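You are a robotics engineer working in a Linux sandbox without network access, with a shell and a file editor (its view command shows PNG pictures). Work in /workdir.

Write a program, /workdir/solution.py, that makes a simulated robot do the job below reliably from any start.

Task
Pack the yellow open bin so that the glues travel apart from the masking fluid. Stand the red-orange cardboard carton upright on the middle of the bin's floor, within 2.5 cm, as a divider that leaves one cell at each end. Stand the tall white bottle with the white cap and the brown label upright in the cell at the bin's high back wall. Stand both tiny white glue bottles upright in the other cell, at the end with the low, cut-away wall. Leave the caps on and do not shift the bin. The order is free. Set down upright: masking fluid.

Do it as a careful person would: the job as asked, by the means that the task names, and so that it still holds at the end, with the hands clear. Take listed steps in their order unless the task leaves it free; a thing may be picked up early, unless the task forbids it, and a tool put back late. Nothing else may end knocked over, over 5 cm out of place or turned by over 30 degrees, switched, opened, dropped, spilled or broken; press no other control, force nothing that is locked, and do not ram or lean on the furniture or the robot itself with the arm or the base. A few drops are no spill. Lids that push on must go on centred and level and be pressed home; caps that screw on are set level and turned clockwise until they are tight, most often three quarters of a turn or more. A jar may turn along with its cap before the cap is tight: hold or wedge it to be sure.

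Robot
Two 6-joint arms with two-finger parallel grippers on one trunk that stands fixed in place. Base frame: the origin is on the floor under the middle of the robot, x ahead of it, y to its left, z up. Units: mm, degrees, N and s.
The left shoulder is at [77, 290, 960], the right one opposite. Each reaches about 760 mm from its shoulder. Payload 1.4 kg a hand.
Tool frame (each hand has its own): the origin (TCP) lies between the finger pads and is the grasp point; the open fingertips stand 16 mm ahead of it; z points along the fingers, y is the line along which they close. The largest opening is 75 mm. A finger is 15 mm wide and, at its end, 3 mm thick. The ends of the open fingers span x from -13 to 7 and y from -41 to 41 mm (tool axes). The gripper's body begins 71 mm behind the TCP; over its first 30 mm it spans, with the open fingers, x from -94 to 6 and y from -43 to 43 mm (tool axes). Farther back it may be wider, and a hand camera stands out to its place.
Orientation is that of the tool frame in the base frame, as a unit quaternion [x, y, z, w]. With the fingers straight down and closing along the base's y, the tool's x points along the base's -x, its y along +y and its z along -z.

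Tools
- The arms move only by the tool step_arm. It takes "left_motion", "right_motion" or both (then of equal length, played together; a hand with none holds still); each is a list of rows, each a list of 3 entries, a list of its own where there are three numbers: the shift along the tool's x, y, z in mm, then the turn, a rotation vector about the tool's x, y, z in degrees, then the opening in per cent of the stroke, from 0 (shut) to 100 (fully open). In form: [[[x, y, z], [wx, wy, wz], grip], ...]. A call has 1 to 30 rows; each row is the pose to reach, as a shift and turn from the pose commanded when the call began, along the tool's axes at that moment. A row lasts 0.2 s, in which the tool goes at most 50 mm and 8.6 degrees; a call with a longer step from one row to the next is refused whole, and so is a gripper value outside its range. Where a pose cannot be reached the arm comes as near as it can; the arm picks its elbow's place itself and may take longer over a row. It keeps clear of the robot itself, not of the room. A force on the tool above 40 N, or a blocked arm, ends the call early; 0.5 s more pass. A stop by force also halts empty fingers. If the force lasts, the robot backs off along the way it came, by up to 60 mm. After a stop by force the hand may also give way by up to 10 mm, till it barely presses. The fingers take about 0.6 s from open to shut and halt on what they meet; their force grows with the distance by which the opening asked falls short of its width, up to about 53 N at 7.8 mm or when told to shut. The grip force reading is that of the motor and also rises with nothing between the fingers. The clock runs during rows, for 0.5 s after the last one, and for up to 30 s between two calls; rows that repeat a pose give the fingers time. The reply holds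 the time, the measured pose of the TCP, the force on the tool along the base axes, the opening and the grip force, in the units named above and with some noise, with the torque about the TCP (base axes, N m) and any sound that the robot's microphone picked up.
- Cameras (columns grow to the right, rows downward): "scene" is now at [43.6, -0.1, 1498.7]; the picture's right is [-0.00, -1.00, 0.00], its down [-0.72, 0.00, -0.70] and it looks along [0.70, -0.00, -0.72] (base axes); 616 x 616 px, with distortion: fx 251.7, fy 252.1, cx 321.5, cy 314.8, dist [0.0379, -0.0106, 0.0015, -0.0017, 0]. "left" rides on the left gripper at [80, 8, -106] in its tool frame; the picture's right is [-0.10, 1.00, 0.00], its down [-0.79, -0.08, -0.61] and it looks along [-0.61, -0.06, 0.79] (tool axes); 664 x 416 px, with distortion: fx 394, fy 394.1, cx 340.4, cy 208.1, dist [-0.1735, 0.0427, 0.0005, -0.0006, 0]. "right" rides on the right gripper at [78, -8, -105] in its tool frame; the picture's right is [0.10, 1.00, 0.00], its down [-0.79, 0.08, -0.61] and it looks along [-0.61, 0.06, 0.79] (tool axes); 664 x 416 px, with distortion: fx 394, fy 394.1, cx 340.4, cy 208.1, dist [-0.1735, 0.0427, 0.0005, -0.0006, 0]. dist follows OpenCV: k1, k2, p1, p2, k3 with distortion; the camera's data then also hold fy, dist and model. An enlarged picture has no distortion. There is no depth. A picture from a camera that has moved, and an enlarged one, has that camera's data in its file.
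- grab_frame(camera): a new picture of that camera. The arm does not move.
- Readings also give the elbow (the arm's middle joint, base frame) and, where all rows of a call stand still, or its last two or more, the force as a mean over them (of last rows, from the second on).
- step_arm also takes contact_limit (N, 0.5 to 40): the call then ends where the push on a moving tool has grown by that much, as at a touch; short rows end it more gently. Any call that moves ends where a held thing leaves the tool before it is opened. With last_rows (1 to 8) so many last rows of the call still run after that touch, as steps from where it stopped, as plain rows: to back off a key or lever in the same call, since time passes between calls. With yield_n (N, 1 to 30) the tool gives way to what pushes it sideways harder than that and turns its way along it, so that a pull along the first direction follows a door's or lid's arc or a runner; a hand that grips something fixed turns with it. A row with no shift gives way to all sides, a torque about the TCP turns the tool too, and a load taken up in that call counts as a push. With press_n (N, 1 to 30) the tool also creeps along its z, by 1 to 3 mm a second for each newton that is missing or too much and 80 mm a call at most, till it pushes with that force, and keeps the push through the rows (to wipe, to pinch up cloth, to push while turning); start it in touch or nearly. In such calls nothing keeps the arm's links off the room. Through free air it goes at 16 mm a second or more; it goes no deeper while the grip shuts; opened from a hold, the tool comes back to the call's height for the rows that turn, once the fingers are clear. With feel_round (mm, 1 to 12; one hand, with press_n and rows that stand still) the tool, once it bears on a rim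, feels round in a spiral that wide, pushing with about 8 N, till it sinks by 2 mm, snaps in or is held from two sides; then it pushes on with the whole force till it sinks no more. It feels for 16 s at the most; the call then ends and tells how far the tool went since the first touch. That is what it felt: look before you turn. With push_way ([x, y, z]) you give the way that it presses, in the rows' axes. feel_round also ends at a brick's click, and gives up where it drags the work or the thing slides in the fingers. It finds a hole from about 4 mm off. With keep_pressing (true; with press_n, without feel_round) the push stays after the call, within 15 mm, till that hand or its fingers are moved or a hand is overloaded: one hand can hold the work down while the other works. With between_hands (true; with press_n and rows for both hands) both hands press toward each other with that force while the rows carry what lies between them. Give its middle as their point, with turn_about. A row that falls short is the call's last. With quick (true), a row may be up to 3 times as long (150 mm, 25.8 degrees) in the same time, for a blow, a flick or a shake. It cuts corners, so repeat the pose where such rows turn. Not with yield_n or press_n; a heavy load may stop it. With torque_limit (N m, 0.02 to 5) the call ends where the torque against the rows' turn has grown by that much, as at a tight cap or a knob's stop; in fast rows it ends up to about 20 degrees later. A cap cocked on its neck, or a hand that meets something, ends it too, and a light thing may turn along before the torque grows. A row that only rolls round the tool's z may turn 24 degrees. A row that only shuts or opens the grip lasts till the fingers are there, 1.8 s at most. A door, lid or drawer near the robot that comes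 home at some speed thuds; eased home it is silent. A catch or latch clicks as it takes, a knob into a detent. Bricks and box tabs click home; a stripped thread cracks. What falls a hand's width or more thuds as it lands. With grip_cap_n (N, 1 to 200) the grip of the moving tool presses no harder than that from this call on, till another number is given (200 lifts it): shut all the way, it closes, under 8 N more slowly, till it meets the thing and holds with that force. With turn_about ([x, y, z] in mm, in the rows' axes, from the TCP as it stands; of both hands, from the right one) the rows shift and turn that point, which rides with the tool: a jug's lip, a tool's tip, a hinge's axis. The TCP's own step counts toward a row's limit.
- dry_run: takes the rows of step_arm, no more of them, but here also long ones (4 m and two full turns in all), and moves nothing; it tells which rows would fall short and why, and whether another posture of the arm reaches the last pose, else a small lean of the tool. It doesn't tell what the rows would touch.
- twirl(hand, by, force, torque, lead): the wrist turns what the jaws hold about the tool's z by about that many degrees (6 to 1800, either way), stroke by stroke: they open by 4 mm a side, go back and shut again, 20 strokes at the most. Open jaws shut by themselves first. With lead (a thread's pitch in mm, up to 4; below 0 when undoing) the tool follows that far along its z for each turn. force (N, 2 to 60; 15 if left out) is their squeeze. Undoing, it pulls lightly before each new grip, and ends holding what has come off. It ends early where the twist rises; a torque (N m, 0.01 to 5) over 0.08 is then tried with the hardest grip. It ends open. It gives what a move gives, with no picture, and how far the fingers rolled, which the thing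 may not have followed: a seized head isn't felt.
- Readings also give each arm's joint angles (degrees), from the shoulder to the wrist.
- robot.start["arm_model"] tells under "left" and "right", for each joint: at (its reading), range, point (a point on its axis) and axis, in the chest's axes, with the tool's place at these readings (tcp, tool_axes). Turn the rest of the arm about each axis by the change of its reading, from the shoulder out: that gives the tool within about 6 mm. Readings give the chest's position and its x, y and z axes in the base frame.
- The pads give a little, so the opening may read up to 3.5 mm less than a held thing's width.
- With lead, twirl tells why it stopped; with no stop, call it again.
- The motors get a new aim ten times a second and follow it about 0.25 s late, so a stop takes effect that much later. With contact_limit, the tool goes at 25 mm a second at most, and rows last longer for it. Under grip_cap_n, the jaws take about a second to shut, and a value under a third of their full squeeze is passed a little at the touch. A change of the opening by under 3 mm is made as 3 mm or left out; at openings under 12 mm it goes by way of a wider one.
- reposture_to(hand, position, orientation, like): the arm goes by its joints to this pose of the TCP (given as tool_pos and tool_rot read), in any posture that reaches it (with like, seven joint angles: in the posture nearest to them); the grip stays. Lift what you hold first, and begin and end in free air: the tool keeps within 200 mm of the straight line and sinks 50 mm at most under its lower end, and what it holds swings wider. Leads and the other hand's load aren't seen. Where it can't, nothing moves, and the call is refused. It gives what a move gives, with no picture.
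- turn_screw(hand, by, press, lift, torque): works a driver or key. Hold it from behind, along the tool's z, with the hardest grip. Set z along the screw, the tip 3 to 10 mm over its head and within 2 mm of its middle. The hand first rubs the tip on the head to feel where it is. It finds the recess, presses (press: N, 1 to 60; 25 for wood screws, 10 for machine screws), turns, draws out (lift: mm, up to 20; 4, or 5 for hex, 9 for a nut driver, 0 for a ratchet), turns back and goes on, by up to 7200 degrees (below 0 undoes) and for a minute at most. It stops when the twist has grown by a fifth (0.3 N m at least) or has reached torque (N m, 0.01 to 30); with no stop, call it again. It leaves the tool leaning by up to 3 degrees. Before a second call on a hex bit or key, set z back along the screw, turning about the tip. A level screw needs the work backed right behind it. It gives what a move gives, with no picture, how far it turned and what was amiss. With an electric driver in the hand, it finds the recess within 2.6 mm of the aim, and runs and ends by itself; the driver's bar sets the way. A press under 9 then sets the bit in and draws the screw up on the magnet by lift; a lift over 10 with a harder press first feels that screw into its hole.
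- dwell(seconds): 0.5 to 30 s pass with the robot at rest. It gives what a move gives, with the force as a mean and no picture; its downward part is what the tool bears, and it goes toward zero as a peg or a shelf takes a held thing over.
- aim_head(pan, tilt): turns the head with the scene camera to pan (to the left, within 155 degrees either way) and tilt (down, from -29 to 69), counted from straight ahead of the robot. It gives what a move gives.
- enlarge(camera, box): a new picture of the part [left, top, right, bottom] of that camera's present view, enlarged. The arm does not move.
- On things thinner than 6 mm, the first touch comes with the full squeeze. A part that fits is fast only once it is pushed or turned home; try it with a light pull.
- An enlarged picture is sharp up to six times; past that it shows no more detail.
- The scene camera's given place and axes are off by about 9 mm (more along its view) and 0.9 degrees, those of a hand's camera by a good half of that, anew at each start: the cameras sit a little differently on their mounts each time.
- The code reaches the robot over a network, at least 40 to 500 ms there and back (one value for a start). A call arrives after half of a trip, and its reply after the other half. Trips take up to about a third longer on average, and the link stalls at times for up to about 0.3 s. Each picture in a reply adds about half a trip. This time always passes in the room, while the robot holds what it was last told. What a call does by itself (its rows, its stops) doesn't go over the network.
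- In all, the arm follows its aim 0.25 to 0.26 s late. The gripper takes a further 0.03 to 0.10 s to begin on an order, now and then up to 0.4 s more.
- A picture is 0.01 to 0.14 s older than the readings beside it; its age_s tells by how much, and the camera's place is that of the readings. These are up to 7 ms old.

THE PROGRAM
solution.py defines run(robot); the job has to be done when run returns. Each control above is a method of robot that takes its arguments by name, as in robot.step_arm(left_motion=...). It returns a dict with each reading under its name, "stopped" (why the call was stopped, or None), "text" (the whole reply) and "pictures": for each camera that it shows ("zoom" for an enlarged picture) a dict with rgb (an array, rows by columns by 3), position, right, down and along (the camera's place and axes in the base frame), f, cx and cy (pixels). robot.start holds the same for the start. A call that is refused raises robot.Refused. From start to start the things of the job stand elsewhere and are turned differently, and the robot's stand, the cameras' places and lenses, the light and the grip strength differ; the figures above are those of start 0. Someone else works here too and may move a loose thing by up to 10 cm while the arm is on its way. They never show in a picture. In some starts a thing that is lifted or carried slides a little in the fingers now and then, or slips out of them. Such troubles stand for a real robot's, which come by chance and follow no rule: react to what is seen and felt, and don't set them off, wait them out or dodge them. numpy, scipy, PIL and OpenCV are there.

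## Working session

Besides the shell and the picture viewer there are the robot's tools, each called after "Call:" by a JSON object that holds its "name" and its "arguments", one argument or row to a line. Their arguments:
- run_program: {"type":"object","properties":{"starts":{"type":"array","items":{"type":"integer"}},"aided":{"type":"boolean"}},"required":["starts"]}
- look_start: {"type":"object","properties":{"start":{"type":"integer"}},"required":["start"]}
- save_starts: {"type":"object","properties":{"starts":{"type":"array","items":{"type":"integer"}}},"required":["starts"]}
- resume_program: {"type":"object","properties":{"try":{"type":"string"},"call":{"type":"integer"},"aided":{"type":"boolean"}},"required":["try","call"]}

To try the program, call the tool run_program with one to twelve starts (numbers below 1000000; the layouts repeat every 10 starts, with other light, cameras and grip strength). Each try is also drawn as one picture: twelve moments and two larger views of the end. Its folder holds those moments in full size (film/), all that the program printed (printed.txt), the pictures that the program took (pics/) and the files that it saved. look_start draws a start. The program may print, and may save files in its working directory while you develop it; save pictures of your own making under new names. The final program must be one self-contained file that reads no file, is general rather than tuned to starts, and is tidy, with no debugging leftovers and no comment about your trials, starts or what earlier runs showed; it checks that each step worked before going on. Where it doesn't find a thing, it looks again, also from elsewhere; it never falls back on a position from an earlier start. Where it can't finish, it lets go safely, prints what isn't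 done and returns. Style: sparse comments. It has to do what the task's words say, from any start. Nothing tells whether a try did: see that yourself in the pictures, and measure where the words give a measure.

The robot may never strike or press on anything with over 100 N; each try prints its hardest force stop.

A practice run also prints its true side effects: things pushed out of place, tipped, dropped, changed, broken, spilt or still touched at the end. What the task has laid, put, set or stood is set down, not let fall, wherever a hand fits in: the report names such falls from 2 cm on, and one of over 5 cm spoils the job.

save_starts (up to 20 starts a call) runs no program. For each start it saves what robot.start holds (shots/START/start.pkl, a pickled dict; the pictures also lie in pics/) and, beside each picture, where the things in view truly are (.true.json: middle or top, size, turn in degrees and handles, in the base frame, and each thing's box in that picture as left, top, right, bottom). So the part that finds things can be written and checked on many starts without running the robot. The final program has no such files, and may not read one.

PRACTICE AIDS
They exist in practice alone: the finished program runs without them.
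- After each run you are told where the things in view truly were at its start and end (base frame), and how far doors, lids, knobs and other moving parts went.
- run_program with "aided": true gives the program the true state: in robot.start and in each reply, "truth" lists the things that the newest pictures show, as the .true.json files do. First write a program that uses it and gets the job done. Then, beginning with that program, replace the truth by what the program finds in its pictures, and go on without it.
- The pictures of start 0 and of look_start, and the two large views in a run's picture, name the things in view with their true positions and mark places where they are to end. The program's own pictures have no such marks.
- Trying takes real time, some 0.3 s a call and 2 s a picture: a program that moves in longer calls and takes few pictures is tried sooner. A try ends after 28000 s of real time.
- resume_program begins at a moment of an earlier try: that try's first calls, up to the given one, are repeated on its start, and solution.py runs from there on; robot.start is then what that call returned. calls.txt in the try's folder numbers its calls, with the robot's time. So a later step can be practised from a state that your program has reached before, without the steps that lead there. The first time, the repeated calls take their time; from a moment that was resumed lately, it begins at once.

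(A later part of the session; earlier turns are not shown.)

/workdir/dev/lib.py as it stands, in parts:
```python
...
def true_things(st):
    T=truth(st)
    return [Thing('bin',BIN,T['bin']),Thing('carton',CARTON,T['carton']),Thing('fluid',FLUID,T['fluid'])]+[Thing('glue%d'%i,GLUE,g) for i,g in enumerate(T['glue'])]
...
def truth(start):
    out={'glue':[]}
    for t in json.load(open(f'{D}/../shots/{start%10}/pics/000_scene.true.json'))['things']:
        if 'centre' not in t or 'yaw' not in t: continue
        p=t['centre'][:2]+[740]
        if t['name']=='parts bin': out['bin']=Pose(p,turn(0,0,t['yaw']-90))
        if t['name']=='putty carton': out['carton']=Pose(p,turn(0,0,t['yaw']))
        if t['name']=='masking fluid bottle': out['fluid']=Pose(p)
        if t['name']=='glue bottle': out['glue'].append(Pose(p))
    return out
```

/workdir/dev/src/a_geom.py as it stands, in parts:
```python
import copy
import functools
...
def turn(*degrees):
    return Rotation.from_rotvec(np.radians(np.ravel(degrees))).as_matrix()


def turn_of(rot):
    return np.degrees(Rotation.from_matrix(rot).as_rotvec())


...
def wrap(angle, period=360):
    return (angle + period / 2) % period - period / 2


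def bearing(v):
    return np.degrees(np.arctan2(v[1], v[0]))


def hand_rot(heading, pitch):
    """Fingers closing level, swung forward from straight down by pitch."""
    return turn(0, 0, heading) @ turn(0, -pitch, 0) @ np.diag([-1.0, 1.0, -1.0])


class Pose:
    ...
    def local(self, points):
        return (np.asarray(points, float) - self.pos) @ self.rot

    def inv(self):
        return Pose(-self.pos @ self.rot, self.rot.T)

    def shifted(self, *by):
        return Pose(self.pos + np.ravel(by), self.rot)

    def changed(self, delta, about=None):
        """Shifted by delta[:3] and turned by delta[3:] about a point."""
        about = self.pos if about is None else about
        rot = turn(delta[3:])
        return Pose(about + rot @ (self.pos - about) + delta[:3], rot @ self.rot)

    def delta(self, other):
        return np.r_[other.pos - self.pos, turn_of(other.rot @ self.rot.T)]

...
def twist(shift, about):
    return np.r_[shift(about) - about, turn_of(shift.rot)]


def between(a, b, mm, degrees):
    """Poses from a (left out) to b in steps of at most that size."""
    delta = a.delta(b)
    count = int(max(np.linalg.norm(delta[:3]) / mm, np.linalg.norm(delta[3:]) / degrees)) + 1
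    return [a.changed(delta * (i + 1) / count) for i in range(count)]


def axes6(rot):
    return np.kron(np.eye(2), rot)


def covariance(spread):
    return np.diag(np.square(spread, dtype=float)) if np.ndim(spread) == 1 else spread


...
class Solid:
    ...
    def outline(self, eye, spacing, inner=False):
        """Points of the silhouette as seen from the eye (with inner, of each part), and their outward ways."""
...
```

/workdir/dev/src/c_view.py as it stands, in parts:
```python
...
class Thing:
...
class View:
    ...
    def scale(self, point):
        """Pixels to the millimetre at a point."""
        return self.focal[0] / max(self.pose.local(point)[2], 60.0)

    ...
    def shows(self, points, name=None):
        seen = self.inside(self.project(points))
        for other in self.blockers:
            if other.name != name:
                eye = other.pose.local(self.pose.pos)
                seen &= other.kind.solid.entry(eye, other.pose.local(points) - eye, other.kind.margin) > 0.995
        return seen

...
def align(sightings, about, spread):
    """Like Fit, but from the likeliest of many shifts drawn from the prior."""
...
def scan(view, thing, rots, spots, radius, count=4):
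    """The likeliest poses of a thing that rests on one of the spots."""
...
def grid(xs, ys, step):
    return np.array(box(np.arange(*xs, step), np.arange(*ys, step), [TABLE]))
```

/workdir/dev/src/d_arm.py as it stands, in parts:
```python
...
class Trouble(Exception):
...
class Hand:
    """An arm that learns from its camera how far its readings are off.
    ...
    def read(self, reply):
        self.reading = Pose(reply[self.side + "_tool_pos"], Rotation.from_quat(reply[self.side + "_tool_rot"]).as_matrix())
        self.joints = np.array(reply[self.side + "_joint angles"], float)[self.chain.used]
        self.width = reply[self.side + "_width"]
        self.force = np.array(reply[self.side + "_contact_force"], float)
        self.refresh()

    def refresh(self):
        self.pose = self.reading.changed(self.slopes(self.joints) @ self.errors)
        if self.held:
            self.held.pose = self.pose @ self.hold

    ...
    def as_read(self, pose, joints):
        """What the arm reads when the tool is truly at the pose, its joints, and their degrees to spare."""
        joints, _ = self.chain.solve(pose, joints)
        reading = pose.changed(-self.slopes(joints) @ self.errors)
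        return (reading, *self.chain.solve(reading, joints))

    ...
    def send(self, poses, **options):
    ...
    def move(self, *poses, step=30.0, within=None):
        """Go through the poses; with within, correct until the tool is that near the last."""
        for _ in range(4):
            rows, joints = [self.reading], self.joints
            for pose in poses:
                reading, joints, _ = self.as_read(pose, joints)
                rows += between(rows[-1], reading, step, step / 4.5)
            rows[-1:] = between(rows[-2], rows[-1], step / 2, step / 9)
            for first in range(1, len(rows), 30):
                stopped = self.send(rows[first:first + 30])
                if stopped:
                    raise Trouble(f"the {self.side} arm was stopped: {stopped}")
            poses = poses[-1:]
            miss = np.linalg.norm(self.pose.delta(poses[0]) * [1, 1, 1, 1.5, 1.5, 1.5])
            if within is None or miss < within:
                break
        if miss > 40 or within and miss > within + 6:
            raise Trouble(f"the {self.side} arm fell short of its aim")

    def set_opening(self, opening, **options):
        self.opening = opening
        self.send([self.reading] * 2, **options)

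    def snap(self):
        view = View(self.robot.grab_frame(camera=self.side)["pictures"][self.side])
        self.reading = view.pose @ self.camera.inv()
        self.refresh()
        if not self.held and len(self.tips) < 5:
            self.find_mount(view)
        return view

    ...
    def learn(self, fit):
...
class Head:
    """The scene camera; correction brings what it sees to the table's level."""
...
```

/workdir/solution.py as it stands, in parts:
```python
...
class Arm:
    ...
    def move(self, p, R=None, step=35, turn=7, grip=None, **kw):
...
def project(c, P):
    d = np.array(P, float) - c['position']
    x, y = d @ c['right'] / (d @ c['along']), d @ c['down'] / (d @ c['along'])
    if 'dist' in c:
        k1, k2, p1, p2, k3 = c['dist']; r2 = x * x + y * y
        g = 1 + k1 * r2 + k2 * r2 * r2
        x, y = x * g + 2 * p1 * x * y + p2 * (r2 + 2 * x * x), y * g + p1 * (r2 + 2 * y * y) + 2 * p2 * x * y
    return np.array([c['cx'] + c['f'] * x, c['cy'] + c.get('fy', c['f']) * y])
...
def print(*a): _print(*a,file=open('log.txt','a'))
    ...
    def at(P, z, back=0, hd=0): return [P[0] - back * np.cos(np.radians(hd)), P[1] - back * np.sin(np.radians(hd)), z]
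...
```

```bash
cd /workdir/dev; cat > src/e_job.py <<'E'


# ---------------------------------------------------------------- planning

Grip = collections.namedtuple("Grip", "width height pitches opening release near far")
GRIPS = {GLUE: Grip(22, 37, (10, 5, 16, 24, 32), 56, 34, 48, 130),
         CARTON: Grip(60, 95, (40, 46, 34, 52, 28, 58), STROKE, STROKE, 85, 160),
         FLUID: Grip(56, 138, (64, 58, 70, 52), STROKE, STROKE, 75, 150)}
TRAVEL = TABLE + 290


def cheapest(options, cost):
    """Of (bias, option) pairs, the least bias + cost and its option."""
    least, chosen = np.inf, None
    for bias, option in sorted(options, key=lambda pair: pair[0]):
        if bias >= least:
            break
        total = bias + cost(option)
        if total < least:
            least, chosen = total, option
    return least, chosen


def crowding(bodies, others, wanted=14):
    gap = np.inf
    for body, other in itertools.product(bodies, others):
        gap = min(gap, body.gap(other))
        if gap < 2:
            return np.inf
    return max(0, wanted - gap) ** 2 / 10


def strain(hand, poses):
    spare = hand.spare(poses)
    return np.inf if spare < 1 else max(0, 12 - spare) ** 2 / 20


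def backed(pose, distance):
    return pose @ Pose((0, 0, -distance))


def raised(pose):
    """A pose at travelling height over this one, drawn a little toward the robot."""
    heading = bearing(pose.rot[:, 1]) - 90
    pitch = np.degrees(np.arccos(-pose.rot[2, 2]))
    return Pose([pose.pos[0] - 25, pose.pos[1], max(pose.pos[2], TRAVEL)], hand_rot(heading, max(pitch, 30)))


def approach(grasp, grip):
    far = backed(grasp, grip.far)
    return [raised(far), far, backed(grasp, grip.near), grasp]


def trace(poses):
    return [p for a, b in zip(poses, poses[1:]) for p in between(a, b, 30, 15)]


# ---------------------------------------------------------------- the job

class Job:
    def __init__(self, robot):
        self.robot = robot
        self.hands = [Hand(robot, "left"), Hand(robot, "right")]
        self.head = None
        self.bin = Thing("bin", BIN)
        self.carton, self.fluid = Thing("carton", CARTON), Thing("masking fluid", FLUID)
        self.glues = [Thing("first glue", GLUE), Thing("second glue", GLUE)]
        self.items = [*self.glues, self.carton, self.fluid]

    def known(self, but=None):
        return [t for t in [self.bin, *self.items] if t.pose and t is not but]

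    def in_bin(self, points):
        return (np.abs(self.bin.pose.local(points)[..., :2]) < [112, 70]).all(-1)

    def in_place(self, thing):
        if not (thing.pose and thing.upright and self.in_bin(thing.pose.pos)):
            return False
        x, y, _ = self.bin.pose.local(thing.pose.pos)
        return {CARTON: np.hypot(x, y) < 18, FLUID: x < -45, GLUE: x > 42}[thing.kind]

    # -- looking with the head

    def zoom(self, point, half=70):
        view = self.head.zoom(point, half)
        view.blockers = [hand.body() for hand in self.hands] + self.known()
        return view

    def find_bin(self):
        self.head = Head(self.robot)
        rots = [turn(0, 0, yaw) for yaw in range(0, 360, 8)]
        for guess in scan(self.head.whole, self.bin, rots, grid((250, 750), (-450, 450), 10), 2):
            view = self.head.zoom(guess.middle, 55)
            poses = [guess.pose.changed([0, 0, 0, 0, 0, yaw]) for yaw in (0, 180)]
            fit, pose = max(((align([(view, self.bin.at(p))], guess.middle, [12, 12, 6, 0.6, 0.6, 5]), p) for p in poses),
                            key=lambda pair: pair[0].merit)
            note("bin", fit.support)  #dbg
            if fit.support > 0.5:
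                pose = fit.shift @ pose
                self.bin.pose = Pose([*pose.pos[:2], TABLE], turn(0, 0, pose.yaw))
                self.head.correction = self.bin.pose @ pose.inv()
                return
        raise Trouble("the bin was not found")

    def settle(self, view, thing, spread=4.0):
        """Fit a resting thing to a picture; returns it and the fit."""
        yaw = 1.5 * spread if thing.kind is CARTON or not thing.upright else 0.15 * spread
        fit = Fit([(view, thing)], thing.middle, [spread, spread, 0.3, 0.1, 0.1, yaw], 2 * spread * view.scale(thing.middle))
        pose = fit.shift @ thing.pose
        level = Pose([*pose.pos[:2], thing.pose.pos[2]], turn(0, 0, turn_of(fit.shift.rot)[2]) @ thing.pose.rot)
        return thing.at(level), fit

    def search(self, views, thing, rots):
        step = 6 if thing.kind is CARTON else 3.5
        spots = grid(self.bin.pose.pos[0] + np.array([-130, 290]), self.bin.pose.pos[1] + np.array([-580, 580]), step)
        spots[self.in_bin(spots), 2] += FLOOR
        found = []
        for view in views:
            view.blockers = [hand.body() for hand in self.hands] + self.known(thing)
            for guess in scan(view, thing, rots, spots, 3):
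                guess, fit = self.settle(view, guess)
                if fit.support > 0.5 and all(guess.gap(other) > -5 for other in self.known(thing)):
                    found.append((fit.support * min(1, 0.6 + fit.shares[0] / 2), guess.pose))
        note("search", thing.name, [(round(s, 2), p.pos.round().tolist()) for s, p in sorted(found, key=lambda f: -f[0])[:4]])  #dbg
        return max(found, key=lambda pair: pair[0], default=(0, None))

    def survey(self):
        if not self.bin.pose:
            self.find_bin()
        views = [self.zoom(self.bin.pose.pos + [50, y, 60]) for y in (0, 340, -340)]
        box_, fit = self.settle(views[0], self.bin)
        note("bin", box_.pose.pos, box_.pose.yaw, fit.support)  #dbg
        if fit.support < 0.45:
            self.bin.pose = None
            return self.survey()
        self.bin.pose = box_.pose
        for thing in self.items:
            if thing.pose:
                view = min(views, key=lambda v: np.abs(v.project(thing.middle) - v.size / 2).max())
                seen, fit = self.settle(view, thing)
                note("recheck", thing.name, seen.pose.pos, seen.pose.pos - thing.pose.pos, fit.support, fit.shares)  #dbg
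                thing.pose = seen.pose if fit.support > 0.58 else None
        for thing in (self.carton, self.fluid, *self.glues):
            if not thing.pose:
                rots = [turn(0, 0, yaw) for yaw in (range(0, 90, 10) if thing is self.carton else [0])]
                score, pose = self.search(views, thing, rots)
                thing.pose = pose if score > 0.56 else None
        for view in views:  #dbg
            view.blockers = self.known()  #dbg
            show("survey", view, self.known())  #dbg

    # -- looking with a hand

    def look(self, hand):
        """A picture from the hand, lined up with the resting things; None where that fails."""
        view = hand.snap()
        for _ in range(2):
            hand.aim(view, self.known())
            fit = align([(view, t) for t in self.known(hand.held)], hand.pose.pos, hand.spread)
            note("look", twist(fit.shift.inv(), hand.pose.pos), np.round(100 * fit.supports), fit.counts, np.sqrt(np.diag(fit.cov)))  #dbg
            if ((fit.supports > 0.45) & (fit.counts > 25)).any():
                hand.learn(fit)
                hand.aim(view, self.known())
                return view, True
            if fit.counts.sum() < 50:
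                break
            hand.cov += 6 * covariance(hand.DRIFT)
        return view, False

    def sight(self, hand, thing):
        """Check that the thing still rests where it was, and refine its place."""
        view, _ = self.look(hand)
        seen, fit = self.settle(view, thing, 2.5)
        note("sight", seen.pose.pos - thing.pose.pos, fit.support, fit.shares)  #dbg
        show("sight", view, self.known(thing) + [seen, hand.body(parts=jaw_parts)])  #dbg
        if fit.support < 0.42:
            raise Trouble(f"the {thing.name} is not where it was")
        thing.pose = seen.pose

    def watch(self, hand):
        """Measure how the held thing lies in the fingers."""
        thing = hand.held
        self.check_hold(hand)
        views = [self.look(hand)[0]]
        if thing.kind is not GLUE:
            views.append(self.zoom(thing.middle - [0, 0, 40], 60))
        turned = axes6(hand.pose.rot)
        spread = turned @ covariance([3, 2, 3, 1, 3, 1]) @ turned.T + covariance([0, 0, 6, 0, 0, 0])
        fit = align([(view, thing) for view in views], hand.pose.pos, spread)
        note("watch", twist(fit.shift, hand.pose.pos), fit.supports, fit.counts, np.sqrt(np.diag(fit.cov)))  #dbg
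        if fit.support > 0.4:
            hand.hold = hand.pose.inv() @ fit.shift @ thing.pose
            hand.refresh()
        note("held", thing.pose.pos, thing.pose.tilt, "grip at", thing.pose.local(hand.pose.pos))  #dbg
        for view in views:  #dbg
            show("watch", view, self.known() + [hand.body(parts=jaw_parts)])  #dbg

    def check_hold(self, hand):
        thing = hand.held
        if hand.width < GRIPS[thing.kind].width - 9:
            hand.held = thing.pose = None
            raise Trouble(f"the {thing.name} is not in the fingers")

    # -- choosing

    def goals(self, thing):
        """(bias, spot in the bin, heading from the bin's axis) for setting a thing down."""
        ahead = -self.bin.pose.yaw
        if thing.kind is GLUE:
            spots = [(0, 88, 13), (0.5, 88, -13)] + [(4, 58, y) for y in (-8, 8, -15, 15, 0)] + [(8, 84, 0)]
            return [(bias + (a / 8) ** 2, (x, y), 180 + a) for bias, x, y in spots for a in (0, 8, -8, 16, -16)]
        if thing.kind is CARTON:
            return [((wrap(side - ahead) / 45) ** 2 + (a / 7) ** 2, (4, 0), side + a)
                    for side in range(0, 360, 90) for a in (0, 10, -10, 20, -20)]
        face = -30
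        if self.in_place(self.carton):
            face = self.bin.pose.local(self.carton.pose(CARTON.solid.corners))[:, 0].min()
        return [((wrap(a - ahead) / 90) ** 2 + (wrap(a) / 50) ** 2, ((face - 105) / 2, 0), a) for a in range(0, 360, 15)]

    def choose_goal(self, hand, thing, hold):
        """The cost and pose for the thing in the bin; its x axis shows the hand's heading."""
        grip, others = GRIPS[thing.kind], self.known(thing)

        def cost(goal):
            tool = goal @ hold.inv()
            lifts = [tool.shifted(0, 0, z) for z in ((0, 45, 90) if thing.kind is GLUE else (0, 50, 100, 145))]
            leaving = [tool, backed(tool, grip.near / 2), backed(tool, grip.near)]
            total = crowding([thing.at(goal)], others)
            total += total < np.inf and strain(hand, lifts + leaving)
            return total + (total < np.inf and crowding(
                [hand.body(p, grip.release) for p in leaving] + [hand.body(p, grip.width) for p in lifts[1:]], others))

        return cheapest([(bias, self.bin.pose @ Pose([*spot, FLOOR], turn(0, 0, heading)))
                         for bias, spot, heading in self.goals(thing)], cost)

    def choose_heading(self, hand, thing, hold):
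        grip, others = GRIPS[thing.kind], self.known(thing)
        headings = thing.pose.yaw + np.arange(0, 360, 90) if thing.kind is CARTON else np.arange(0, 360, 10)
        inward = -10 if hand.side == "left" else 10

        def cost(heading):
            grasp = Pose(thing.pose.pos, turn(0, 0, heading)) @ hold.inv()
            way = approach(grasp, grip)
            lift = grasp.shifted(0, 0, 95 if thing.kind is GLUE else 150)
            total = strain(hand, way + [lift])
            total += total < np.inf and crowding([hand.body(grasp, grip.opening)], [thing], 7.5)
            return total + (total < np.inf and crowding(
                [hand.body(p, grip.opening) for p in trace(way + [lift])], others, 20))

        return cheapest([((wrap(h - inward) / 25) ** 2, wrap(h)) for h in headings if abs(wrap(h)) < 125], cost)

    def choose_grasp(self, thing):
        """The hand, the thing's pose in it and the heading to take it from."""
        grip, headings = GRIPS[thing.kind], {}
        beside = "left" if thing.pose.pos[1] > self.bin.pose.pos[1] else "right"
        if self.in_bin(thing.pose.pos):
            beside = "left" if (thing.kind is GLUE) == (self.bin.pose.rot[1, 0] > 0) else "right"

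        def cost(option):
            total = self.choose_goal(*option[:1], thing, option[1])[0]
            if total < np.inf:
                more, headings[option] = self.choose_heading(option[0], thing, option[1])
                total += more
            note("option", option[0].side, option[1].inv().tilt, total, headings.get(option))  #dbg
            return total

        options = [(1.5 * rank + 25 * (hand.side != beside), (hand, Pose((0, 0, grip.height), hand_rot(0, pitch)).inv()))
                   for hand in self.hands for rank, pitch in enumerate(grip.pitches)]
        _, option = cheapest(options, cost)
        if not option:
            raise Trouble(f"no hand can take the {thing.name} to its place")
        return (*option, headings[option])

    def choose_route(self, hand, goal):
        """Poses of the held thing that bring it over the goal."""
        thing = hand.held
        start, others = thing.pose, self.known(thing)
        options = []
        for bias, height in ((0, 95), (3, 150), (12, 235)):
            lift, above = (Pose([*p.pos[:2], TABLE + height], p.rot) for p in (start, goal))
            gate = above.shifted(self.bin.pose.rot[:, 0] * (150 - self.bin.pose.local(above.pos)[0]))
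            near = Pose([min(lift.pos[0], above.pos[0]), *lift.pos[1:]], lift.rot)
            options += [(bias, [lift, gate, above])] * (height < RIM)
            options += [(bias + 1, [lift, above]), (bias + 4, [lift, near, above])]

        def cost(route):
            poses = trace(route)
            tools = [p @ hand.hold.inv() for p in poses]
            total = crowding([thing.at(p) for p in poses] + [hand.body(p) for p in tools], others, 18)
            return total + (total < np.inf and strain(hand, tools))

        total, route = cheapest(options, cost)
        if not route:
            raise Trouble(f"there is no clear way for the {thing.name}")
        note("route", total, [p.pos.round().tolist() for p in route])  #dbg
        return route

    # -- handling

    def pick(self, hand, thing, hold, heading):
        grip = GRIPS[thing.kind]

        def way():
            yaw = heading + (wrap(thing.pose.yaw - heading, 90) if thing.kind is CARTON else 0)
            thing.pose = Pose(thing.pose.pos, turn(0, 0, yaw))
            return approach(thing.pose @ hold.inv(), grip)

        hand.opening = grip.opening
        hand.trail = way()[:1]
        hand.move(way()[0], step=40)
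        if not hand.tips:
            hand.snap()
        for stage in (1, 2):
            hand.trail = way()[:stage]
            hand.move(way()[stage], within=4)
            self.sight(hand, thing)
        if np.linalg.norm(hand.pose.delta(way()[2])) > 3:
            hand.move(way()[2], within=2)
        hand.trail = way()[:3]
        hand.move(way()[3], step=15, within=2)
        self.sight(hand, thing)
        if np.linalg.norm(hand.pose.delta(way()[3])) > 3:
            hand.move(way()[3], step=15, within=2)
        hand.set_opening(0, grip_cap_n=30)
        hand.held, hand.hold = thing, hand.pose.inv() @ thing.pose
        hand.hold.pos[1] = hold.pos[1]
        hand.cov += 2 * covariance(hand.DRIFT)
        self.check_hold(hand)

    def carry(self, hand, *poses, **options):
        """Move the held thing through the poses."""
        try:
            hand.move(*(p @ hand.hold.inv() for p in poses), **options)
        finally:
            self.check_hold(hand)

    def set_down(self, hand, goal):
        thing = hand.held
        grip = GRIPS[thing.kind]
        top = thing.pose.pos[2] - goal.pos[2]
        for height in [top] + [h for h in (70, 14) if h < top - 25]:
            for _ in range(3):
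                aim = goal.shifted(0, 0, height)
                self.carry(hand, aim, step=18, within=2.5)
                self.watch(hand)
                if np.linalg.norm(thing.pose.delta(aim) * [1, 1, 0.4, 1, 1, 0.5]) < 4:
                    break
        for limit in (5, 8, 12):
            reading = hand.as_read(goal.shifted(0, 0, -8) @ hand.hold.inv(), hand.joints)[0]
            hand.send(between(hand.reading, reading, 3, 2), contact_limit=limit)
            self.check_hold(hand)
            note("touch", thing.pose.pos - goal.pos, thing.pose.tilt)  #dbg
            if thing.pose.pos[2] - goal.pos[2] < 3:
                break
        self.watch(hand)  #dbg
        thing.pose = Pose([*thing.pose.pos[:2], goal.pos[2]], turn(0, 0, thing.pose.yaw))
        hand.held = None
        hand.set_opening(grip.release)
        clear = backed(hand.pose, grip.near)
        hand.trail = [raised(clear), clear.shifted(0, 0, 70), clear]

    def withdraw(self, hand):
        while hand.trail:
            hand.move(hand.trail.pop(), step=20 if len(hand.trail) > 1 else 40)
        side = 1 if hand.side == "left" else -1
        hand.move(Pose([280, side * 420, TABLE + 360], hand_rot(0, 30)), step=45)

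    def transfer(self, thing):
        hand, hold, heading = self.choose_grasp(thing)
        try:
            self.pick(hand, thing, hold, heading)
            self.carry(hand, thing.pose.shifted(0, 0, 35), step=15)
            self.watch(hand)
            goal = self.choose_goal(hand, thing, hand.hold)[1]
            if not goal:
                raise Trouble(f"there is no room for the {thing.name}")
            note("goal", self.bin.pose.local(goal.pos), goal.yaw)  #dbg
            hand.trail = []
            self.carry(hand, *self.choose_route(hand, goal), step=25)
            self.set_down(hand, goal)
        except Trouble as trouble:
            print(trouble)
            note("TROUBLE", trouble)  #dbg
            if hand.held:
                raise
            hand.set_opening(GRIPS[thing.kind].release)
            if not hand.trail:
                hand.trail = [raised(hand.pose), hand.pose.shifted(0, 0, 40)]
        self.withdraw(hand)

    def pack(self):
        for hand in self.hands:
            hand.trail = [Pose([hand.pose.pos[0] - 20, hand.pose.pos[1], TRAVEL + 10], hand_rot(0, 20))]
            self.withdraw(hand)
        for _ in range(10):
            self.survey()
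            self.glues.sort(key=lambda t: np.linalg.norm(t.middle - self.bin.middle) if t.pose else np.inf)
            self.items = [*self.glues, self.carton, self.fluid]
            left = [t for t in self.items if not self.in_place(t)]
            if not left:
                return
            if not left[0].pose:
                raise Trouble(f"the {left[0].name} was not found")
            self.transfer(left[0])


def run(robot):
    job = Job(robot)
    try:
        job.pack()
    except Trouble as trouble:
        print("stopped:", trouble)
    left = [t.name for t in job.items if not (job.bin.pose and job.in_place(t))]
    print("not done: " + ", ".join(left) if left else "the bin is packed")
E
sed -i 's/^import copy/import collections\nimport copy/' src/a_geom.py
cat > devtail.py <<'E'


import pickle as _pk, time as _tm, traceback as _tb
np.set_printoptions(precision=1, suppress=True, linewidth=250)
_LOG = None
def note(*a):
    print(*[round(float(x), 2) if isinstance(x, (float, np.floating)) else (x.round(2).tolist() if isinstance(x, np.ndarray) and x.size and np.abs(x).max() <= 1 else x) for x in a], file=_LOG, flush=True)
def show(tag, view, things):
    im = np.ascontiguousarray(np.clip(view.rgb[:, :, ::-1], 0, 255).astype(np.uint8))
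    for t in things:
        p, _ = view.outline(t)
        if len(p):
            for u, s in zip(view.project(p), view.shows(p, t.name)):
                if s: cv2.circle(im, (int(round(u[0])), int(round(u[1]))), 1, (255, 100, 0) if t.name in ('left', 'right') else (0, 220, 0), -1)
    show.n += 1
    cv2.putText(im, f'{show.n} {tag}', (5, 25), 0, 0.9, (255, 0, 255), 2)
    cv2.imwrite(f'dbg_{show.n:03d}.jpg', im)
    note('PIC', show.n)
show.n = 0
class _Rec:
    def __init__(self, robot):
        self.r = robot; self.start = robot.start; self.Refused = robot.Refused; self.f = open('rec.pkl', 'wb'); _pk.dump(robot.start, self.f)
    def __getattr__(self, name):
        def call(**kw):
            out = getattr(self.r, name)(**kw); _pk.dump((name, kw, out), self.f); self.f.flush(); return out
        return call
_run = run
def run(robot):
    global _LOG
    _LOG = open('log.txt', 'w'); t = _tm.process_time()
    try: _run(_Rec(robot))
    except Exception: _tb.print_exc(); _tb.print_exc(file=_LOG)
    note('cpu', _tm.process_time() - t)
E
cat > build.py <<'E'
import glob,sys,re
s=''.join(open(f).read() for f in sorted(glob.glob('/workdir/dev/src/*.py')))
if 'final' in sys.argv: s=''.join(l for l in s.splitlines(True) if '#dbg' not in l)
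else: s+=open('/workdir/dev/devtail.py').read()
open('/workdir/solution.py','w').write(s); compile(s,'solution.py','exec'); print(len(s.splitlines()),'lines')
E
cat > t14.py <<'E'
from lib import *
import time
def note(*a): print(*a)
class R: pass
for st in map(int,sys.argv[1:]):
    r=R(); r.start=pickle.load(open(f'../shots/{st}/start.pkl','rb'))
    j=Job(r); TT=true_things(st)
    j.bin.pose,j.carton.pose,j.fluid.pose=[t.pose for t in TT[:3]]
    for g,t in zip(j.glues,sorted(TT[3:],key=lambda t:t.pose.pos[1])): g.pose=t.pose
    for th in j.items:
        t0=time.time()
        note=lambda *a:None
        try:
            h,hold,hd=j.choose_grasp(th); c1=j.choose_heading(h,th,hold)[0]; c,goal=j.choose_goal(h,th,hold)
            th.pose=Pose(th.pose.pos,turn(0,0,hd)); h.held,h.hold,h.width=th,hold,GRIPS[th.kind].width
            rt=j.choose_route(h,goal); h.held=None
            print(st,th.name,h.side,'pitch',round(180-hold.inv().tilt),'hd',round(hd),'c',round(c1,1),round(c,1),j.bin.pose.local(goal.pos)[:2],round(goal.yaw),len(rt),rt[0].pos[2],round(time.time()-t0,1))
            th.pose=goal
        except Trouble as e: print(st,e)
E
python t14.py 0 1 2 3 4 5 6 7 8 9
```

```text
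Traceback (most recent call last):
  File "/workdir/dev/t14.py", line 14, in <module>
    h,hold,hd=j.choose_grasp(th); c1=j.choose_heading(h,th,hold)[0]; c,goal=j.choose_goal(h,th,hold)
              ~~~~~~~~~~~~~~^^^^
  File "/workdir/dev/src/e_job.py", line 269, in choose_grasp
    _, option = cheapest(options, cost)
                ~~~~~~~~^^^^^^^^^^^^^^^
  File "/workdir/dev/src/e_job.py", line 18, in cheapest
    total = bias + cost(option)
                   ~~~~^^^^^^^^
  File "/workdir/dev/src/e_job.py", line 264, in cost
    note("option", option[0].side, option[1].inv().tilt, total, headings.get(option))  #dbg
    ^^^^
NameError: name 'note' is not defined. Did you mean: 'None'?
```

```bash
cd /workdir/dev; cat >> lib.py <<'E'
VERB=[False]
def note(*a):
    if VERB[0]: print(*a)
def show(*a): pass
E
sed -i '/note=lambda/d; /^def note/d' t14.py; python t14.py 0 1 2 3 4 5 6 7 8 9
```

```text
0 first glue left pitch 10 hd 30 c 9.7 4.0 [58.  0.] -90 3 835.0 2.6
0 second glue left pitch 10 hd -10 c 0.0 13.4 [88. 13.] -74 3 835.0 1.1
0 carton right pitch 40 hd -17 c 1.2 0.2 [4. 0.] 0 2 890.0 0.1
0 masking fluid right pitch 64 hd 20 c 1.3 1.4 [-65.5  -0. ] 75 2 890.0 0.5
1 first glue left pitch 10 hd 30 c 9.7 4.0 [58.  0.] -90 3 835.0 2.6
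1 second glue left pitch 10 hd -10 c 0.0 13.4 [88. 13.] -74 3 835.0 1.2
1 carton right pitch 40 hd 63 c 4.5 0.2 [4. 0.] 0 2 890.0 0.3
1 masking fluid right pitch 64 hd 10 c 0.0 1.4 [-65.5  -0. ] 75 2 890.0 0.2
2 first glue left pitch 10 hd 30 c 9.9 4.0 [58.  0.] -90 3 835.0 2.7
2 second glue left pitch 10 hd -10 c 0.0 13.4 [88. 13.] -74 3 835.0 1.1
2 carton right pitch 40 hd -29 c 2.4 0.2 [4. 0.] 0 2 890.0 0.1
2 masking fluid right pitch 64 hd 30 c 2.4 1.4 [-65.5  -0. ] 75 2 890.0 0.7
3 no hand can take the first glue to its place
3 second glue left pitch 5 hd 10 c 0.7 1.1 [88. 13.] -90 3 835.0 0.9
3 carton right pitch 40 hd 17 c 0.1 0.0 [ 4. -0.] 0 2 890.0 0.1
3 masking fluid right pitch 64 hd 20 c 0.3 1.4 [-65.5   0. ] 75 2 890.0 0.3
4 first glue left pitch 10 hd 30 c 9.7 4.0 [58.  0.] -90 3 835.0 2.5
4 second glue left pitch 10 hd -10 c 0.0 13.4 [88. 13.] -74 3 835.0 1.0
4 carton right pitch 40 hd -15 c 1.0 0.2 [4. 0.] 0 3 890.0 0.1
4 masking fluid right pitch 64 hd 20 c 1.9 1.4 [-65.5  -0. ] 75 2 890.0 0.7
5 first glue left pitch 32 hd -30 c 2.2 4.0 [58.  0.] -88 3 835.0 2.2
5 second glue left pitch 10 hd -10 c 0.0 13.4 [88. 13.] -72 3 835.0 1.1
5 carton right pitch 40 hd -1 c 0.2 0.2 [4. 0.] 2 2 890.0 0.1
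5 masking fluid right pitch 64 hd 10 c 0.0 1.5 [-65.5   0. ] 77 2 890.0 0.2
6 first glue left pitch 10 hd 30 c 9.7 4.0 [58.  0.] -90 3 835.0 2.6
6 second glue left pitch 10 hd -10 c 0.0 13.4 [88. 13.] -74 3 835.0 1.0
6 carton right pitch 40 hd -4 c 0.3 0.2 [4. 0.] 0 2 890.0 0.1
6 masking fluid right pitch 64 hd 20 c 3.0 1.4 [-65.5  -0. ] 75 2 890.0 0.8
7 first glue left pitch 10 hd 30 c 9.7 4.0 [58.  0.] -90 3 835.0 2.8
7 second glue left pitch 10 hd -10 c 0.0 13.4 [88. 13.] -74 3 835.0 1.1
7 carton right pitch 40 hd 20 c 0.2 0.2 [4. 0.] 0 2 890.0 0.1
7 masking fluid right pitch 64 hd 0 c 1.6 1.4 [-65.5  -0. ] 75 2 890.0 0.7
8 first glue left pitch 10 hd 30 c 9.7 4.0 [58.  0.] -90 3 835.0 2.5
8 second glue left pitch 10 hd -10 c 0.0 13.4 [88. 13.] -74 3 835.0 1.1
8 carton right pitch 40 hd 20 c 0.2 0.2 [4. 0.] 0 2 890.0 0.1
8 masking fluid right pitch 64 hd 10 c 0.1 1.4 [-65.5  -0. ] 75 2 890.0 0.2
9 first glue left pitch 10 hd 30 c 7.3 4.0 [58.  0.] -86 3 835.0 2.1
9 second glue left pitch 10 hd -10 c 0.0 13.4 [88. 13.] -70 3 835.0 1.0
9 carton right pitch 46 hd 8 c 0.6 0.2 [ 4. -0.] 4 3 890.0 0.2
9 masking fluid right pitch 64 hd 10 c 0.0 1.5 [-65.5  -0. ] 79 2 890.0 0.2
```

```bash
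cd /workdir/dev; cat > t15.py <<'E'
from lib import *
class R: pass
for st in (3,5,0):
    r=R(); r.start=pickle.load(open(f'../shots/{st}/start.pkl','rb'))
    j=Job(r); TT=true_things(st); h=j.hands[0]
    g=sorted(TT[3:],key=lambda t:t.pose.pos[1]); print(st,TT[0].pose.local(g[0].pose.pos))
    hs=range(-90,101,15); print('        ',*[f'{x:7d}' for x in hs])
    for z,pitch,op in ((37,0,56),(37,10,56),(37,0,40),(37,10,40),(42,5,40),(46,5,36),(37,25,40)):
        row=[]
        for hd in hs:
            grasp=Pose(g[0].pose.pos+[0,0,z],hand_rot(hd,pitch)); way=approach(grasp,GRIPS[GLUE])
            row.append('%3d/%3d'%(min(h.body(p,op).gap(o) for p in trace(way) for o in (TT[0],g[1])),max(-99,h.spare(way[1:]))))
        print(f'{z} {pitch:2d} {op}',*row)
B=TT[0]
for z,pitch in ((37,0),(37,5),(37,10),(42,5)):
  for sp in ((88,13),(85,13),(84,10),(58,-8)):
    goal=B.pose@Pose([*sp,4],turn(0,0,180)); tool=goal@Pose((0,0,z),hand_rot(0,pitch))
    print(z,pitch,sp,[round(h.body(backed(tool,d),34).gap(B),1) for d in (0,24,48)],[round(h.body(tool.shifted(0,0,d),22).gap(B),1) for d in (45,90)],round(Thing('g',GLUE,goal).gap(B),1),round(h.spare([tool,tool.shifted(0,0,90)])))
E
python t15.py
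```

```text
3 [148.  24.   0.]
             -90     -75     -60     -45     -30     -15       0      15      30      45      60      75      90
37  0 56  -8/ 24  -6/ 23  -5/ 22  -7/ 22  -6/ 21  -5/ 21  -6/ 21  -6/ 21  -4/ 22   0/ 23   4/ 24   9/ 25   9/ 22
37 10 56  -8/ 27  -6/ 30  -3/ 32  -4/ 34  -4/ 36  -5/ 36  -6/ 36  -5/ 35  -5/ 33  -4/ 31  -7/ 28  -4/ 25   6/ 14
37  0 40  -5/ 24  -6/ 23  -6/ 22  -6/ 22  -5/ 21  -6/ 21  -6/ 21  -2/ 21   1/ 22   4/ 23   7/ 24   9/ 25   9/ 22
37 10 40  -5/ 27  -1/ 30  -2/ 32  -3/ 34  -3/ 36  -3/ 36  -2/ 36  -2/ 35   0/ 33  -4/ 31  -7/ 28  -4/ 25   6/ 14
42  5 40  -5/ 25   0/ 26   0/ 26  -2/ 27   0/ 27  -1/ 28  -1/ 28   0/ 27   0/ 27   2/ 26   4/ 25   4/ 24  14/ 18
46  5 36  -3/ 24  -1/ 25  -4/ 26  -4/ 26  -4/ 27  -1/ 27   0/ 27   1/ 26   2/ 26   5/ 25   8/ 24   8/ 23  15/ 18
37 25 40  -5/ 26   0/ 36   0/ 44  -2/ 48  -3/ 45  -5/ 44  -8/ 45  -6/ 47  -4/ 47  -2/ 39  -6/ 30 -10/ 15  -5/  0
5 [178.5  11.8   0. ]
             -90     -75     -60     -45     -30     -15       0      15      30      45      60      75      90
37  0 56  -3/ 16   1/ 14  -4/ 13  -2/ 12   1/ 11  -4/ 11   3/ 11   5/ 12   7/ 13   9/ 15   9/ 17   9/ 19   9/ 16
37 10 56  -3/ 22   4/ 25   3/ 27   4/ 29   5/ 31   4/ 31   3/ 30   8/ 29   2/ 27  -5/ 24  -7/ 21   2/ 17  16/  9
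37  0 40   3/ 16   1/ 14  -4/ 13   1/ 12   2/ 11  -4/ 11   8/ 11  11/ 12   7/ 13   9/ 15   9/ 17   9/ 19   9/ 16
37 10 40   3/ 22  10/ 25   3/ 27   4/ 29   6/ 31   4/ 31   8/ 30  13/ 29   2/ 27  -5/ 24  -7/ 21   2/ 17  16/  9
42  5 40   2/ 18  10/ 19   0/ 19   5/ 20   4/ 20   0/ 20   9/ 20  14/ 20   6/ 19   4/ 19   4/ 18   5/ 17  15/ 12
46  5 36   5/ 17  10/ 18   1/ 19   4/ 19   5/ 19   1/ 19  10/ 19  16/ 19  10/ 18   8/ 18   8/ 17   8/ 16  17/ 12
37 25 40   4/ 26  14/ 36  14/ 45  15/ 52  18/ 56  19/ 57  13/ 55   9/ 50  11/ 42  -5/ 33 -13/ 22  -5/ 11   9/ -8
0 [174.  32.   0.]
             -90     -75     -60     -45     -30     -15       0      15      30      45      60      75      90
37  0 56  -8/ 19  -7/ 18  -3/ 17  -2/ 16  -1/ 16   1/ 16   2/ 17   5/ 18   7/ 19   9/ 20   9/ 21   9/ 22   9/  7
37 10 56 -11/ 27  -6/ 29   1/ 32   3/ 33   3/ 34   6/ 33   5/ 32   8/ 30  11/ 28   1/ 25  -8/ 22  -8/ 14  15/ -1
37  0 40  -8/ 19   0/ 18  -1/ 17  -1/ 16   1/ 16   3/ 16   7/ 17  11/ 18   7/ 19   9/ 20   9/ 21   9/ 22   9/  7
37 10 40 -11/ 27   0/ 29   5/ 32   5/ 33   8/ 34   7/ 33   7/ 32  13/ 30  13/ 28   1/ 25  -8/ 22  -8/ 14  15/ -1
42  5 40 -10/ 22   0/ 23   5/ 23   5/ 24   7/ 24   7/ 24   8/ 24  14/ 23   9/ 22   6/ 22   4/ 21   4/ 18  15/  3
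46  5 36 -11/ 21   1/ 22   7/ 23   6/ 23   9/ 23   6/ 23   8/ 23  16/ 22  12/ 22  10/ 21   8/ 20   8/ 18  15/  3
37 25 40  -1/ 34   0/ 43   7/ 51  12/ 54  14/ 53  12/ 53   7/ 53   1/ 47   4/ 38   1/ 29  -5/ 17 -15/  2   6/-40
37 0 (88, 13) [np.float64(14.6), np.float64(11.8), np.float64(17.5)] [np.float64(17.6), np.float64(29.1)] 12.0 15
37 0 (85, 13) [np.float64(14.6), np.float64(11.8), np.float64(17.7)] [np.float64(20.6), np.float64(29.1)] 14.0 14
37 0 (84, 10) [np.float64(17.6), np.float64(14.5), np.float64(19.0)] [np.float64(21.6), np.float64(32.0)] 14.0 14
37 0 (58, -8) [np.float64(19.2), np.float64(16.3), np.float64(21.0)] [np.float64(23.0), np.float64(38.8)] 14.0 -15
37 5 (88, 13) [np.float64(11.9), np.float64(11.3), np.float64(11.7)] [np.float64(15.3), np.float64(29.1)] 12.0 21
37 5 (85, 13) [np.float64(14.6), np.float64(11.2), np.float64(14.7)] [np.float64(18.2), np.float64(29.1)] 14.0 20
37 5 (84, 10) [np.float64(15.9), np.float64(13.8), np.float64(15.7)] [np.float64(19.2), np.float64(31.5)] 14.0 19
37 5 (58, -8) [np.float64(16.3), np.float64(15.5), np.float64(21.0)] [np.float64(20.9), np.float64(40.1)] 14.0 10
37 10 (88, 13) [np.float64(7.2), np.float64(7.3), np.float64(11.3)] [np.float64(14.5), np.float64(29.1)] 12.0 26
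37 10 (85, 13) [np.float64(7.5), np.float64(7.5), np.float64(11.3)] [np.float64(14.7), np.float64(29.1)] 14.0 26
37 10 (84, 10) [np.float64(10.4), np.float64(9.7), np.float64(13.5)] [np.float64(17.5), np.float64(31.5)] 14.0 25
37 10 (58, -8) [np.float64(13.5), np.float64(14.9), np.float64(20.7)] [np.float64(20.0), np.float64(40.1)] 14.0 18
42 5 (88, 13) [np.float64(12.1), np.float64(12.0), np.float64(15.1)] [np.float64(17.3), np.float64(31.4)] 12.0 20
42 5 (85, 13) [np.float64(12.9), np.float64(13.3), np.float64(16.4)] [np.float64(18.9), np.float64(31.4)] 14.0 19
42 5 (84, 10) [np.float64(12.9), np.float64(15.7), np.float64(16.6)] [np.float64(19.4), np.float64(33.0)] 14.0 18
42 5 (58, -8) [np.float64(13.4), np.float64(17.6), np.float64(21.0)] [np.float64(25.8), np.float64(40.2)] 14.0 9
```

```bash
cd /workdir/dev; python - <<'E'
s=open('src/e_job.py').read()
s=s.replace("Grip(22, 37, (10, 5, 16, 24, 32), 56, 34, 48, 130)","Grip(22, 40, (5, 10, 1, 16, 24, 32), 44, 34, 48, 130)")
s=s.replace('''            spots = [(0, 88, 13), (0.5, 88, -13)] + [(4, 58, y) for y in (-8, 8, -15, 15, 0)] + [(8, 84, 0)]
''','''            spots = [(0, 86, 12), (0.5, 86, -12), (4, 80, 12), (10, 70, 12)]
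            if any(self.in_place(other) for other in self.glues):
                spots += [(0, x, y) for x in (58, 55) for y in (-9, 9, -14, 14)]
''')
s=s.replace("np.arange(0, 360, 90) if thing.kind is CARTON else np.arange(0, 360, 10)","np.arange(0, 360, 90) if thing.kind is CARTON else self.bin.pose.yaw + np.arange(0, 360, 7.5)")
s=s.replace("(wrap(h - inward) / 25) ** 2","(wrap(h - inward) / 30) ** 2")
s=s.replace('''        if not hand.tips:
            hand.snap()
''','''        if not hand.tips:
            self.look(hand)
''')
open('src/e_job.py','w').write(s)
E
python t14.py 0 2 3 5 9 | grep glue; python build.py
```

```text
0 first glue left pitch 5 hd 8 c 3.0 0.0 [86. 12.] -90 3 835.0 1.7
0 second glue left pitch 5 hd -8 c 0.0 0.9 [55. -9.] -90 3 835.0 0.3
2 first glue left pitch 5 hd 8 c 3.0 0.0 [86. 12.] -90 3 835.0 1.5
2 second glue left pitch 5 hd -8 c 0.0 0.0 [55. -9.] -90 3 835.0 0.3
3 first glue left pitch 1 hd 52 c 24.9 0.0 [86. 12.] -90 3 835.0 4.3
3 second glue left pitch 5 hd -8 c 0.0 0.0 [55. -9.] -90 3 835.0 0.3
5 first glue left pitch 5 hd 10 c 4.3 0.0 [86. 12.] -88 3 835.0 1.4
5 second glue left pitch 5 hd -13 c 0.0 1.3 [55. -9.] -88 3 835.0 0.8
9 first glue left pitch 5 hd 12 c 5.2 0.0 [86. 12.] -86 3 835.0 1.9
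9 second glue left pitch 5 hd -11 c 0.0 0.0 [55. -9.] -86 3 835.0 0.3
1154 lines
```

```bash
cd /workdir/dev; python - <<'E'
s=open('src/e_job.py').read()
s=s.replace("heading = bearing(pose.rot[:, 1]) - 90\n","heading = np.clip(wrap(bearing(pose.rot[:, 1]) - 90), -60, 45)\n")
open('src/e_job.py','w').write(s)
E
python t14.py 3 | grep glue; python build.py; wc -l src/*
```

```text
3 first glue left pitch 5 hd 90 c 14.7 0.0 [86. 12.] -90 3 835.0 4.0
3 second glue left pitch 5 hd -8 c 0.0 0.0 [55. -9.] -90 3 835.0 0.4
1154 lines
  183 src/a_geom.py
   42 src/b_models.py
  290 src/c_view.py
  190 src/d_arm.py
  416 src/e_job.py
 1121 total
```

Call:
{"name": "run_program", "arguments": {
  "starts": [0]
}}

```text
start 0: the program ran to its end; ended at 64 s after 44 calls; force stops 0; side effects: none; picture: runs/006_start0/film.png
truly, at the start (base frame, mm): putty carton middle [429.0, -310.0, 802.0], turned -17.0 degrees; parts bin top [440.0, -50.0, 744.0], turned 180.0 degrees; masking fluid bottle middle [533.0, -225.0, 842.0], turned -96.0 degrees; glue bottle middle [408.0, 124.0, 762.0], turned -90.0 degrees; glue bottle middle [434.0, 184.0, 762.0], turned -90.0 degrees; lid middle [408.0, 124.0, 784.0], turned -90.0 degrees; lid middle [434.0, 184.0, 784.0], turned -90.0 degrees; parts bin middle [440.0, -50.0, 802.0], turned 180.0 degrees; cool button middle [523.0, 94.0, 770.0], slid to -0.0 (shut 0.0, open 3.0); preheat button middle [526.0, 118.0, 770.0], slid to -0.0 (shut 0.0, open 3.0); print button middle [528.0, 142.0, 770.0], slid to -0.0 (shut 0.0, open 3.0); hex driver middle [485.0, 264.0, 750.0], turned 54.0 degrees; printer power switch middle [535.0, 56.0, 765.0], turned to 12.0 degrees (shut -12.0, open 12.0); print head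 middle [647.0, 181.0, 1011.0], slid to -0.0 (shut -90.0, open 30.0); left rear truck wheel middle [404.0, 419.0, 793.0], turned to 0.0 degrees (shut 0.0, open 360.0); light bar switch middle [562.0, 304.0, 765.0], turned to 12.0 degrees (shut -12.0, open 12.0)
truly, at the end (base frame, mm): putty carton middle [429.0, -310.0, 802.0], turned -17.0 degrees; parts bin top [440.0, -50.0, 744.0], turned 180.0 degrees; masking fluid bottle middle [533.0, -225.0, 842.0], turned -96.0 degrees; glue bottle middle [434.0, 184.0, 762.0], turned -90.0 degrees; left rear truck wheel middle [404.0, 419.0, 793.0], turned to 0.0 degrees (shut 0.0, open 360.0); truck body shell middle [500.0, 567.0, 892.0], turned -90.0 degrees; battery pack middle [478.0, 560.0, 834.0], turned -90.0 degrees; lid middle [533.0, -225.0, 930.0], turned -96.0 degrees; truck power switch middle [557.0, 538.0, 837.0], turned to -12.0 degrees (shut -12.0, open 12.0); lid middle [434.0, 184.0, 784.0], turned -90.0 degrees; model truck middle [500.0, 591.0, 834.0], turned -90.0 degrees; hex driver middle [485.0, 264.0, 750.0], turned 54.0 degrees; right rear truck wheel middle [596.0, 419.0, 793.0], turned to 0.0 degrees (shut 0.0, open 360.0); print head middle [647.0, 181.0, 1011.0], slid to -0.0 (shut -90.0, open 30.0); light bar switch middle [562.0, 304.0, 765.0], turned to 12.0 degrees (shut -12.0, open 12.0)
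truly, parts that move: cool button slides from 0 (shut) to 3 (open) mm: -0 at the start, -0 to -0 on the way, -0 at the end; preheat button slides from 0 (shut) to 3 (open) mm: -0 at the start, -0 to -0 on the way, -0 at the end; print button slides from 0 (shut) to 3 (open) mm: -0 at the start, -0 to -0 on the way, -0 at the end; printer power switch turns from -12 (shut) to 12 (open) degrees: 12 at the start, 12 to 12 on the way, 12 at the end; print head slides from -90 (shut) to 30 (open) mm: -0 at the start, -0 to -0 on the way, -0 at the end; left rear truck wheel turns from 0 (shut) to 360 (open) degrees: 0 at the start, 0 to 0 on the way, 0 at the end; light bar switch turns from -12 (shut) to 12 (open) degrees: 12 at the start, 12 to 12 on the way, 12 at the end; right rear truck wheel turns from 0 (shut) to 360 (open) degrees: 0 at the start, 0 to 0 on the way, 0 at the end
Traceback (most recent call last):
  File "solution.py", line 1152, in run
    try: _run(_Rec(robot))
         ~~~~^^^^^^^^^^^^^
  File "solution.py", line 1117, in run
    job.pack()
    ~~~~~~~~^^
  File "solution.py", line 1103, in pack
    self.survey()
    ~~~~~~~~~~~^^
  File "solution.py", line 845, in survey
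    seen, fit = self.settle(view, thing)
                ~~~~~~~~~~~^^^^^^^^^^^^^
  File "solution.py", line 813, in settle
    fit = Fit([(view, thing)], thing.middle, [spread, spread, 0.3, 0.1, 0.1, yaw], 2 * spread * view.scale(thing.middle))
  File "solution.py", line 446, in __init__
    traces = [(Trace(view, thing.at(shift @ thing.pose), 2.5 * sigma), thing.pose) for view, thing in sightings]
               ~~~~~^^^^^^^^^^^^^^^^^^^^^^^^^^^^^^^^^^^^^^^^^^^^^^^^^
  File "solution.py", line 402, in __init__
    seen = view.shows(points, thing.name)
  File "solution.py", line 352, in shows
    eye = other.pose.local(self.pose.pos)
          ^^^^^^^^^^^^^^^^
AttributeError: 'NoneType' object has no attribute 'local'
```

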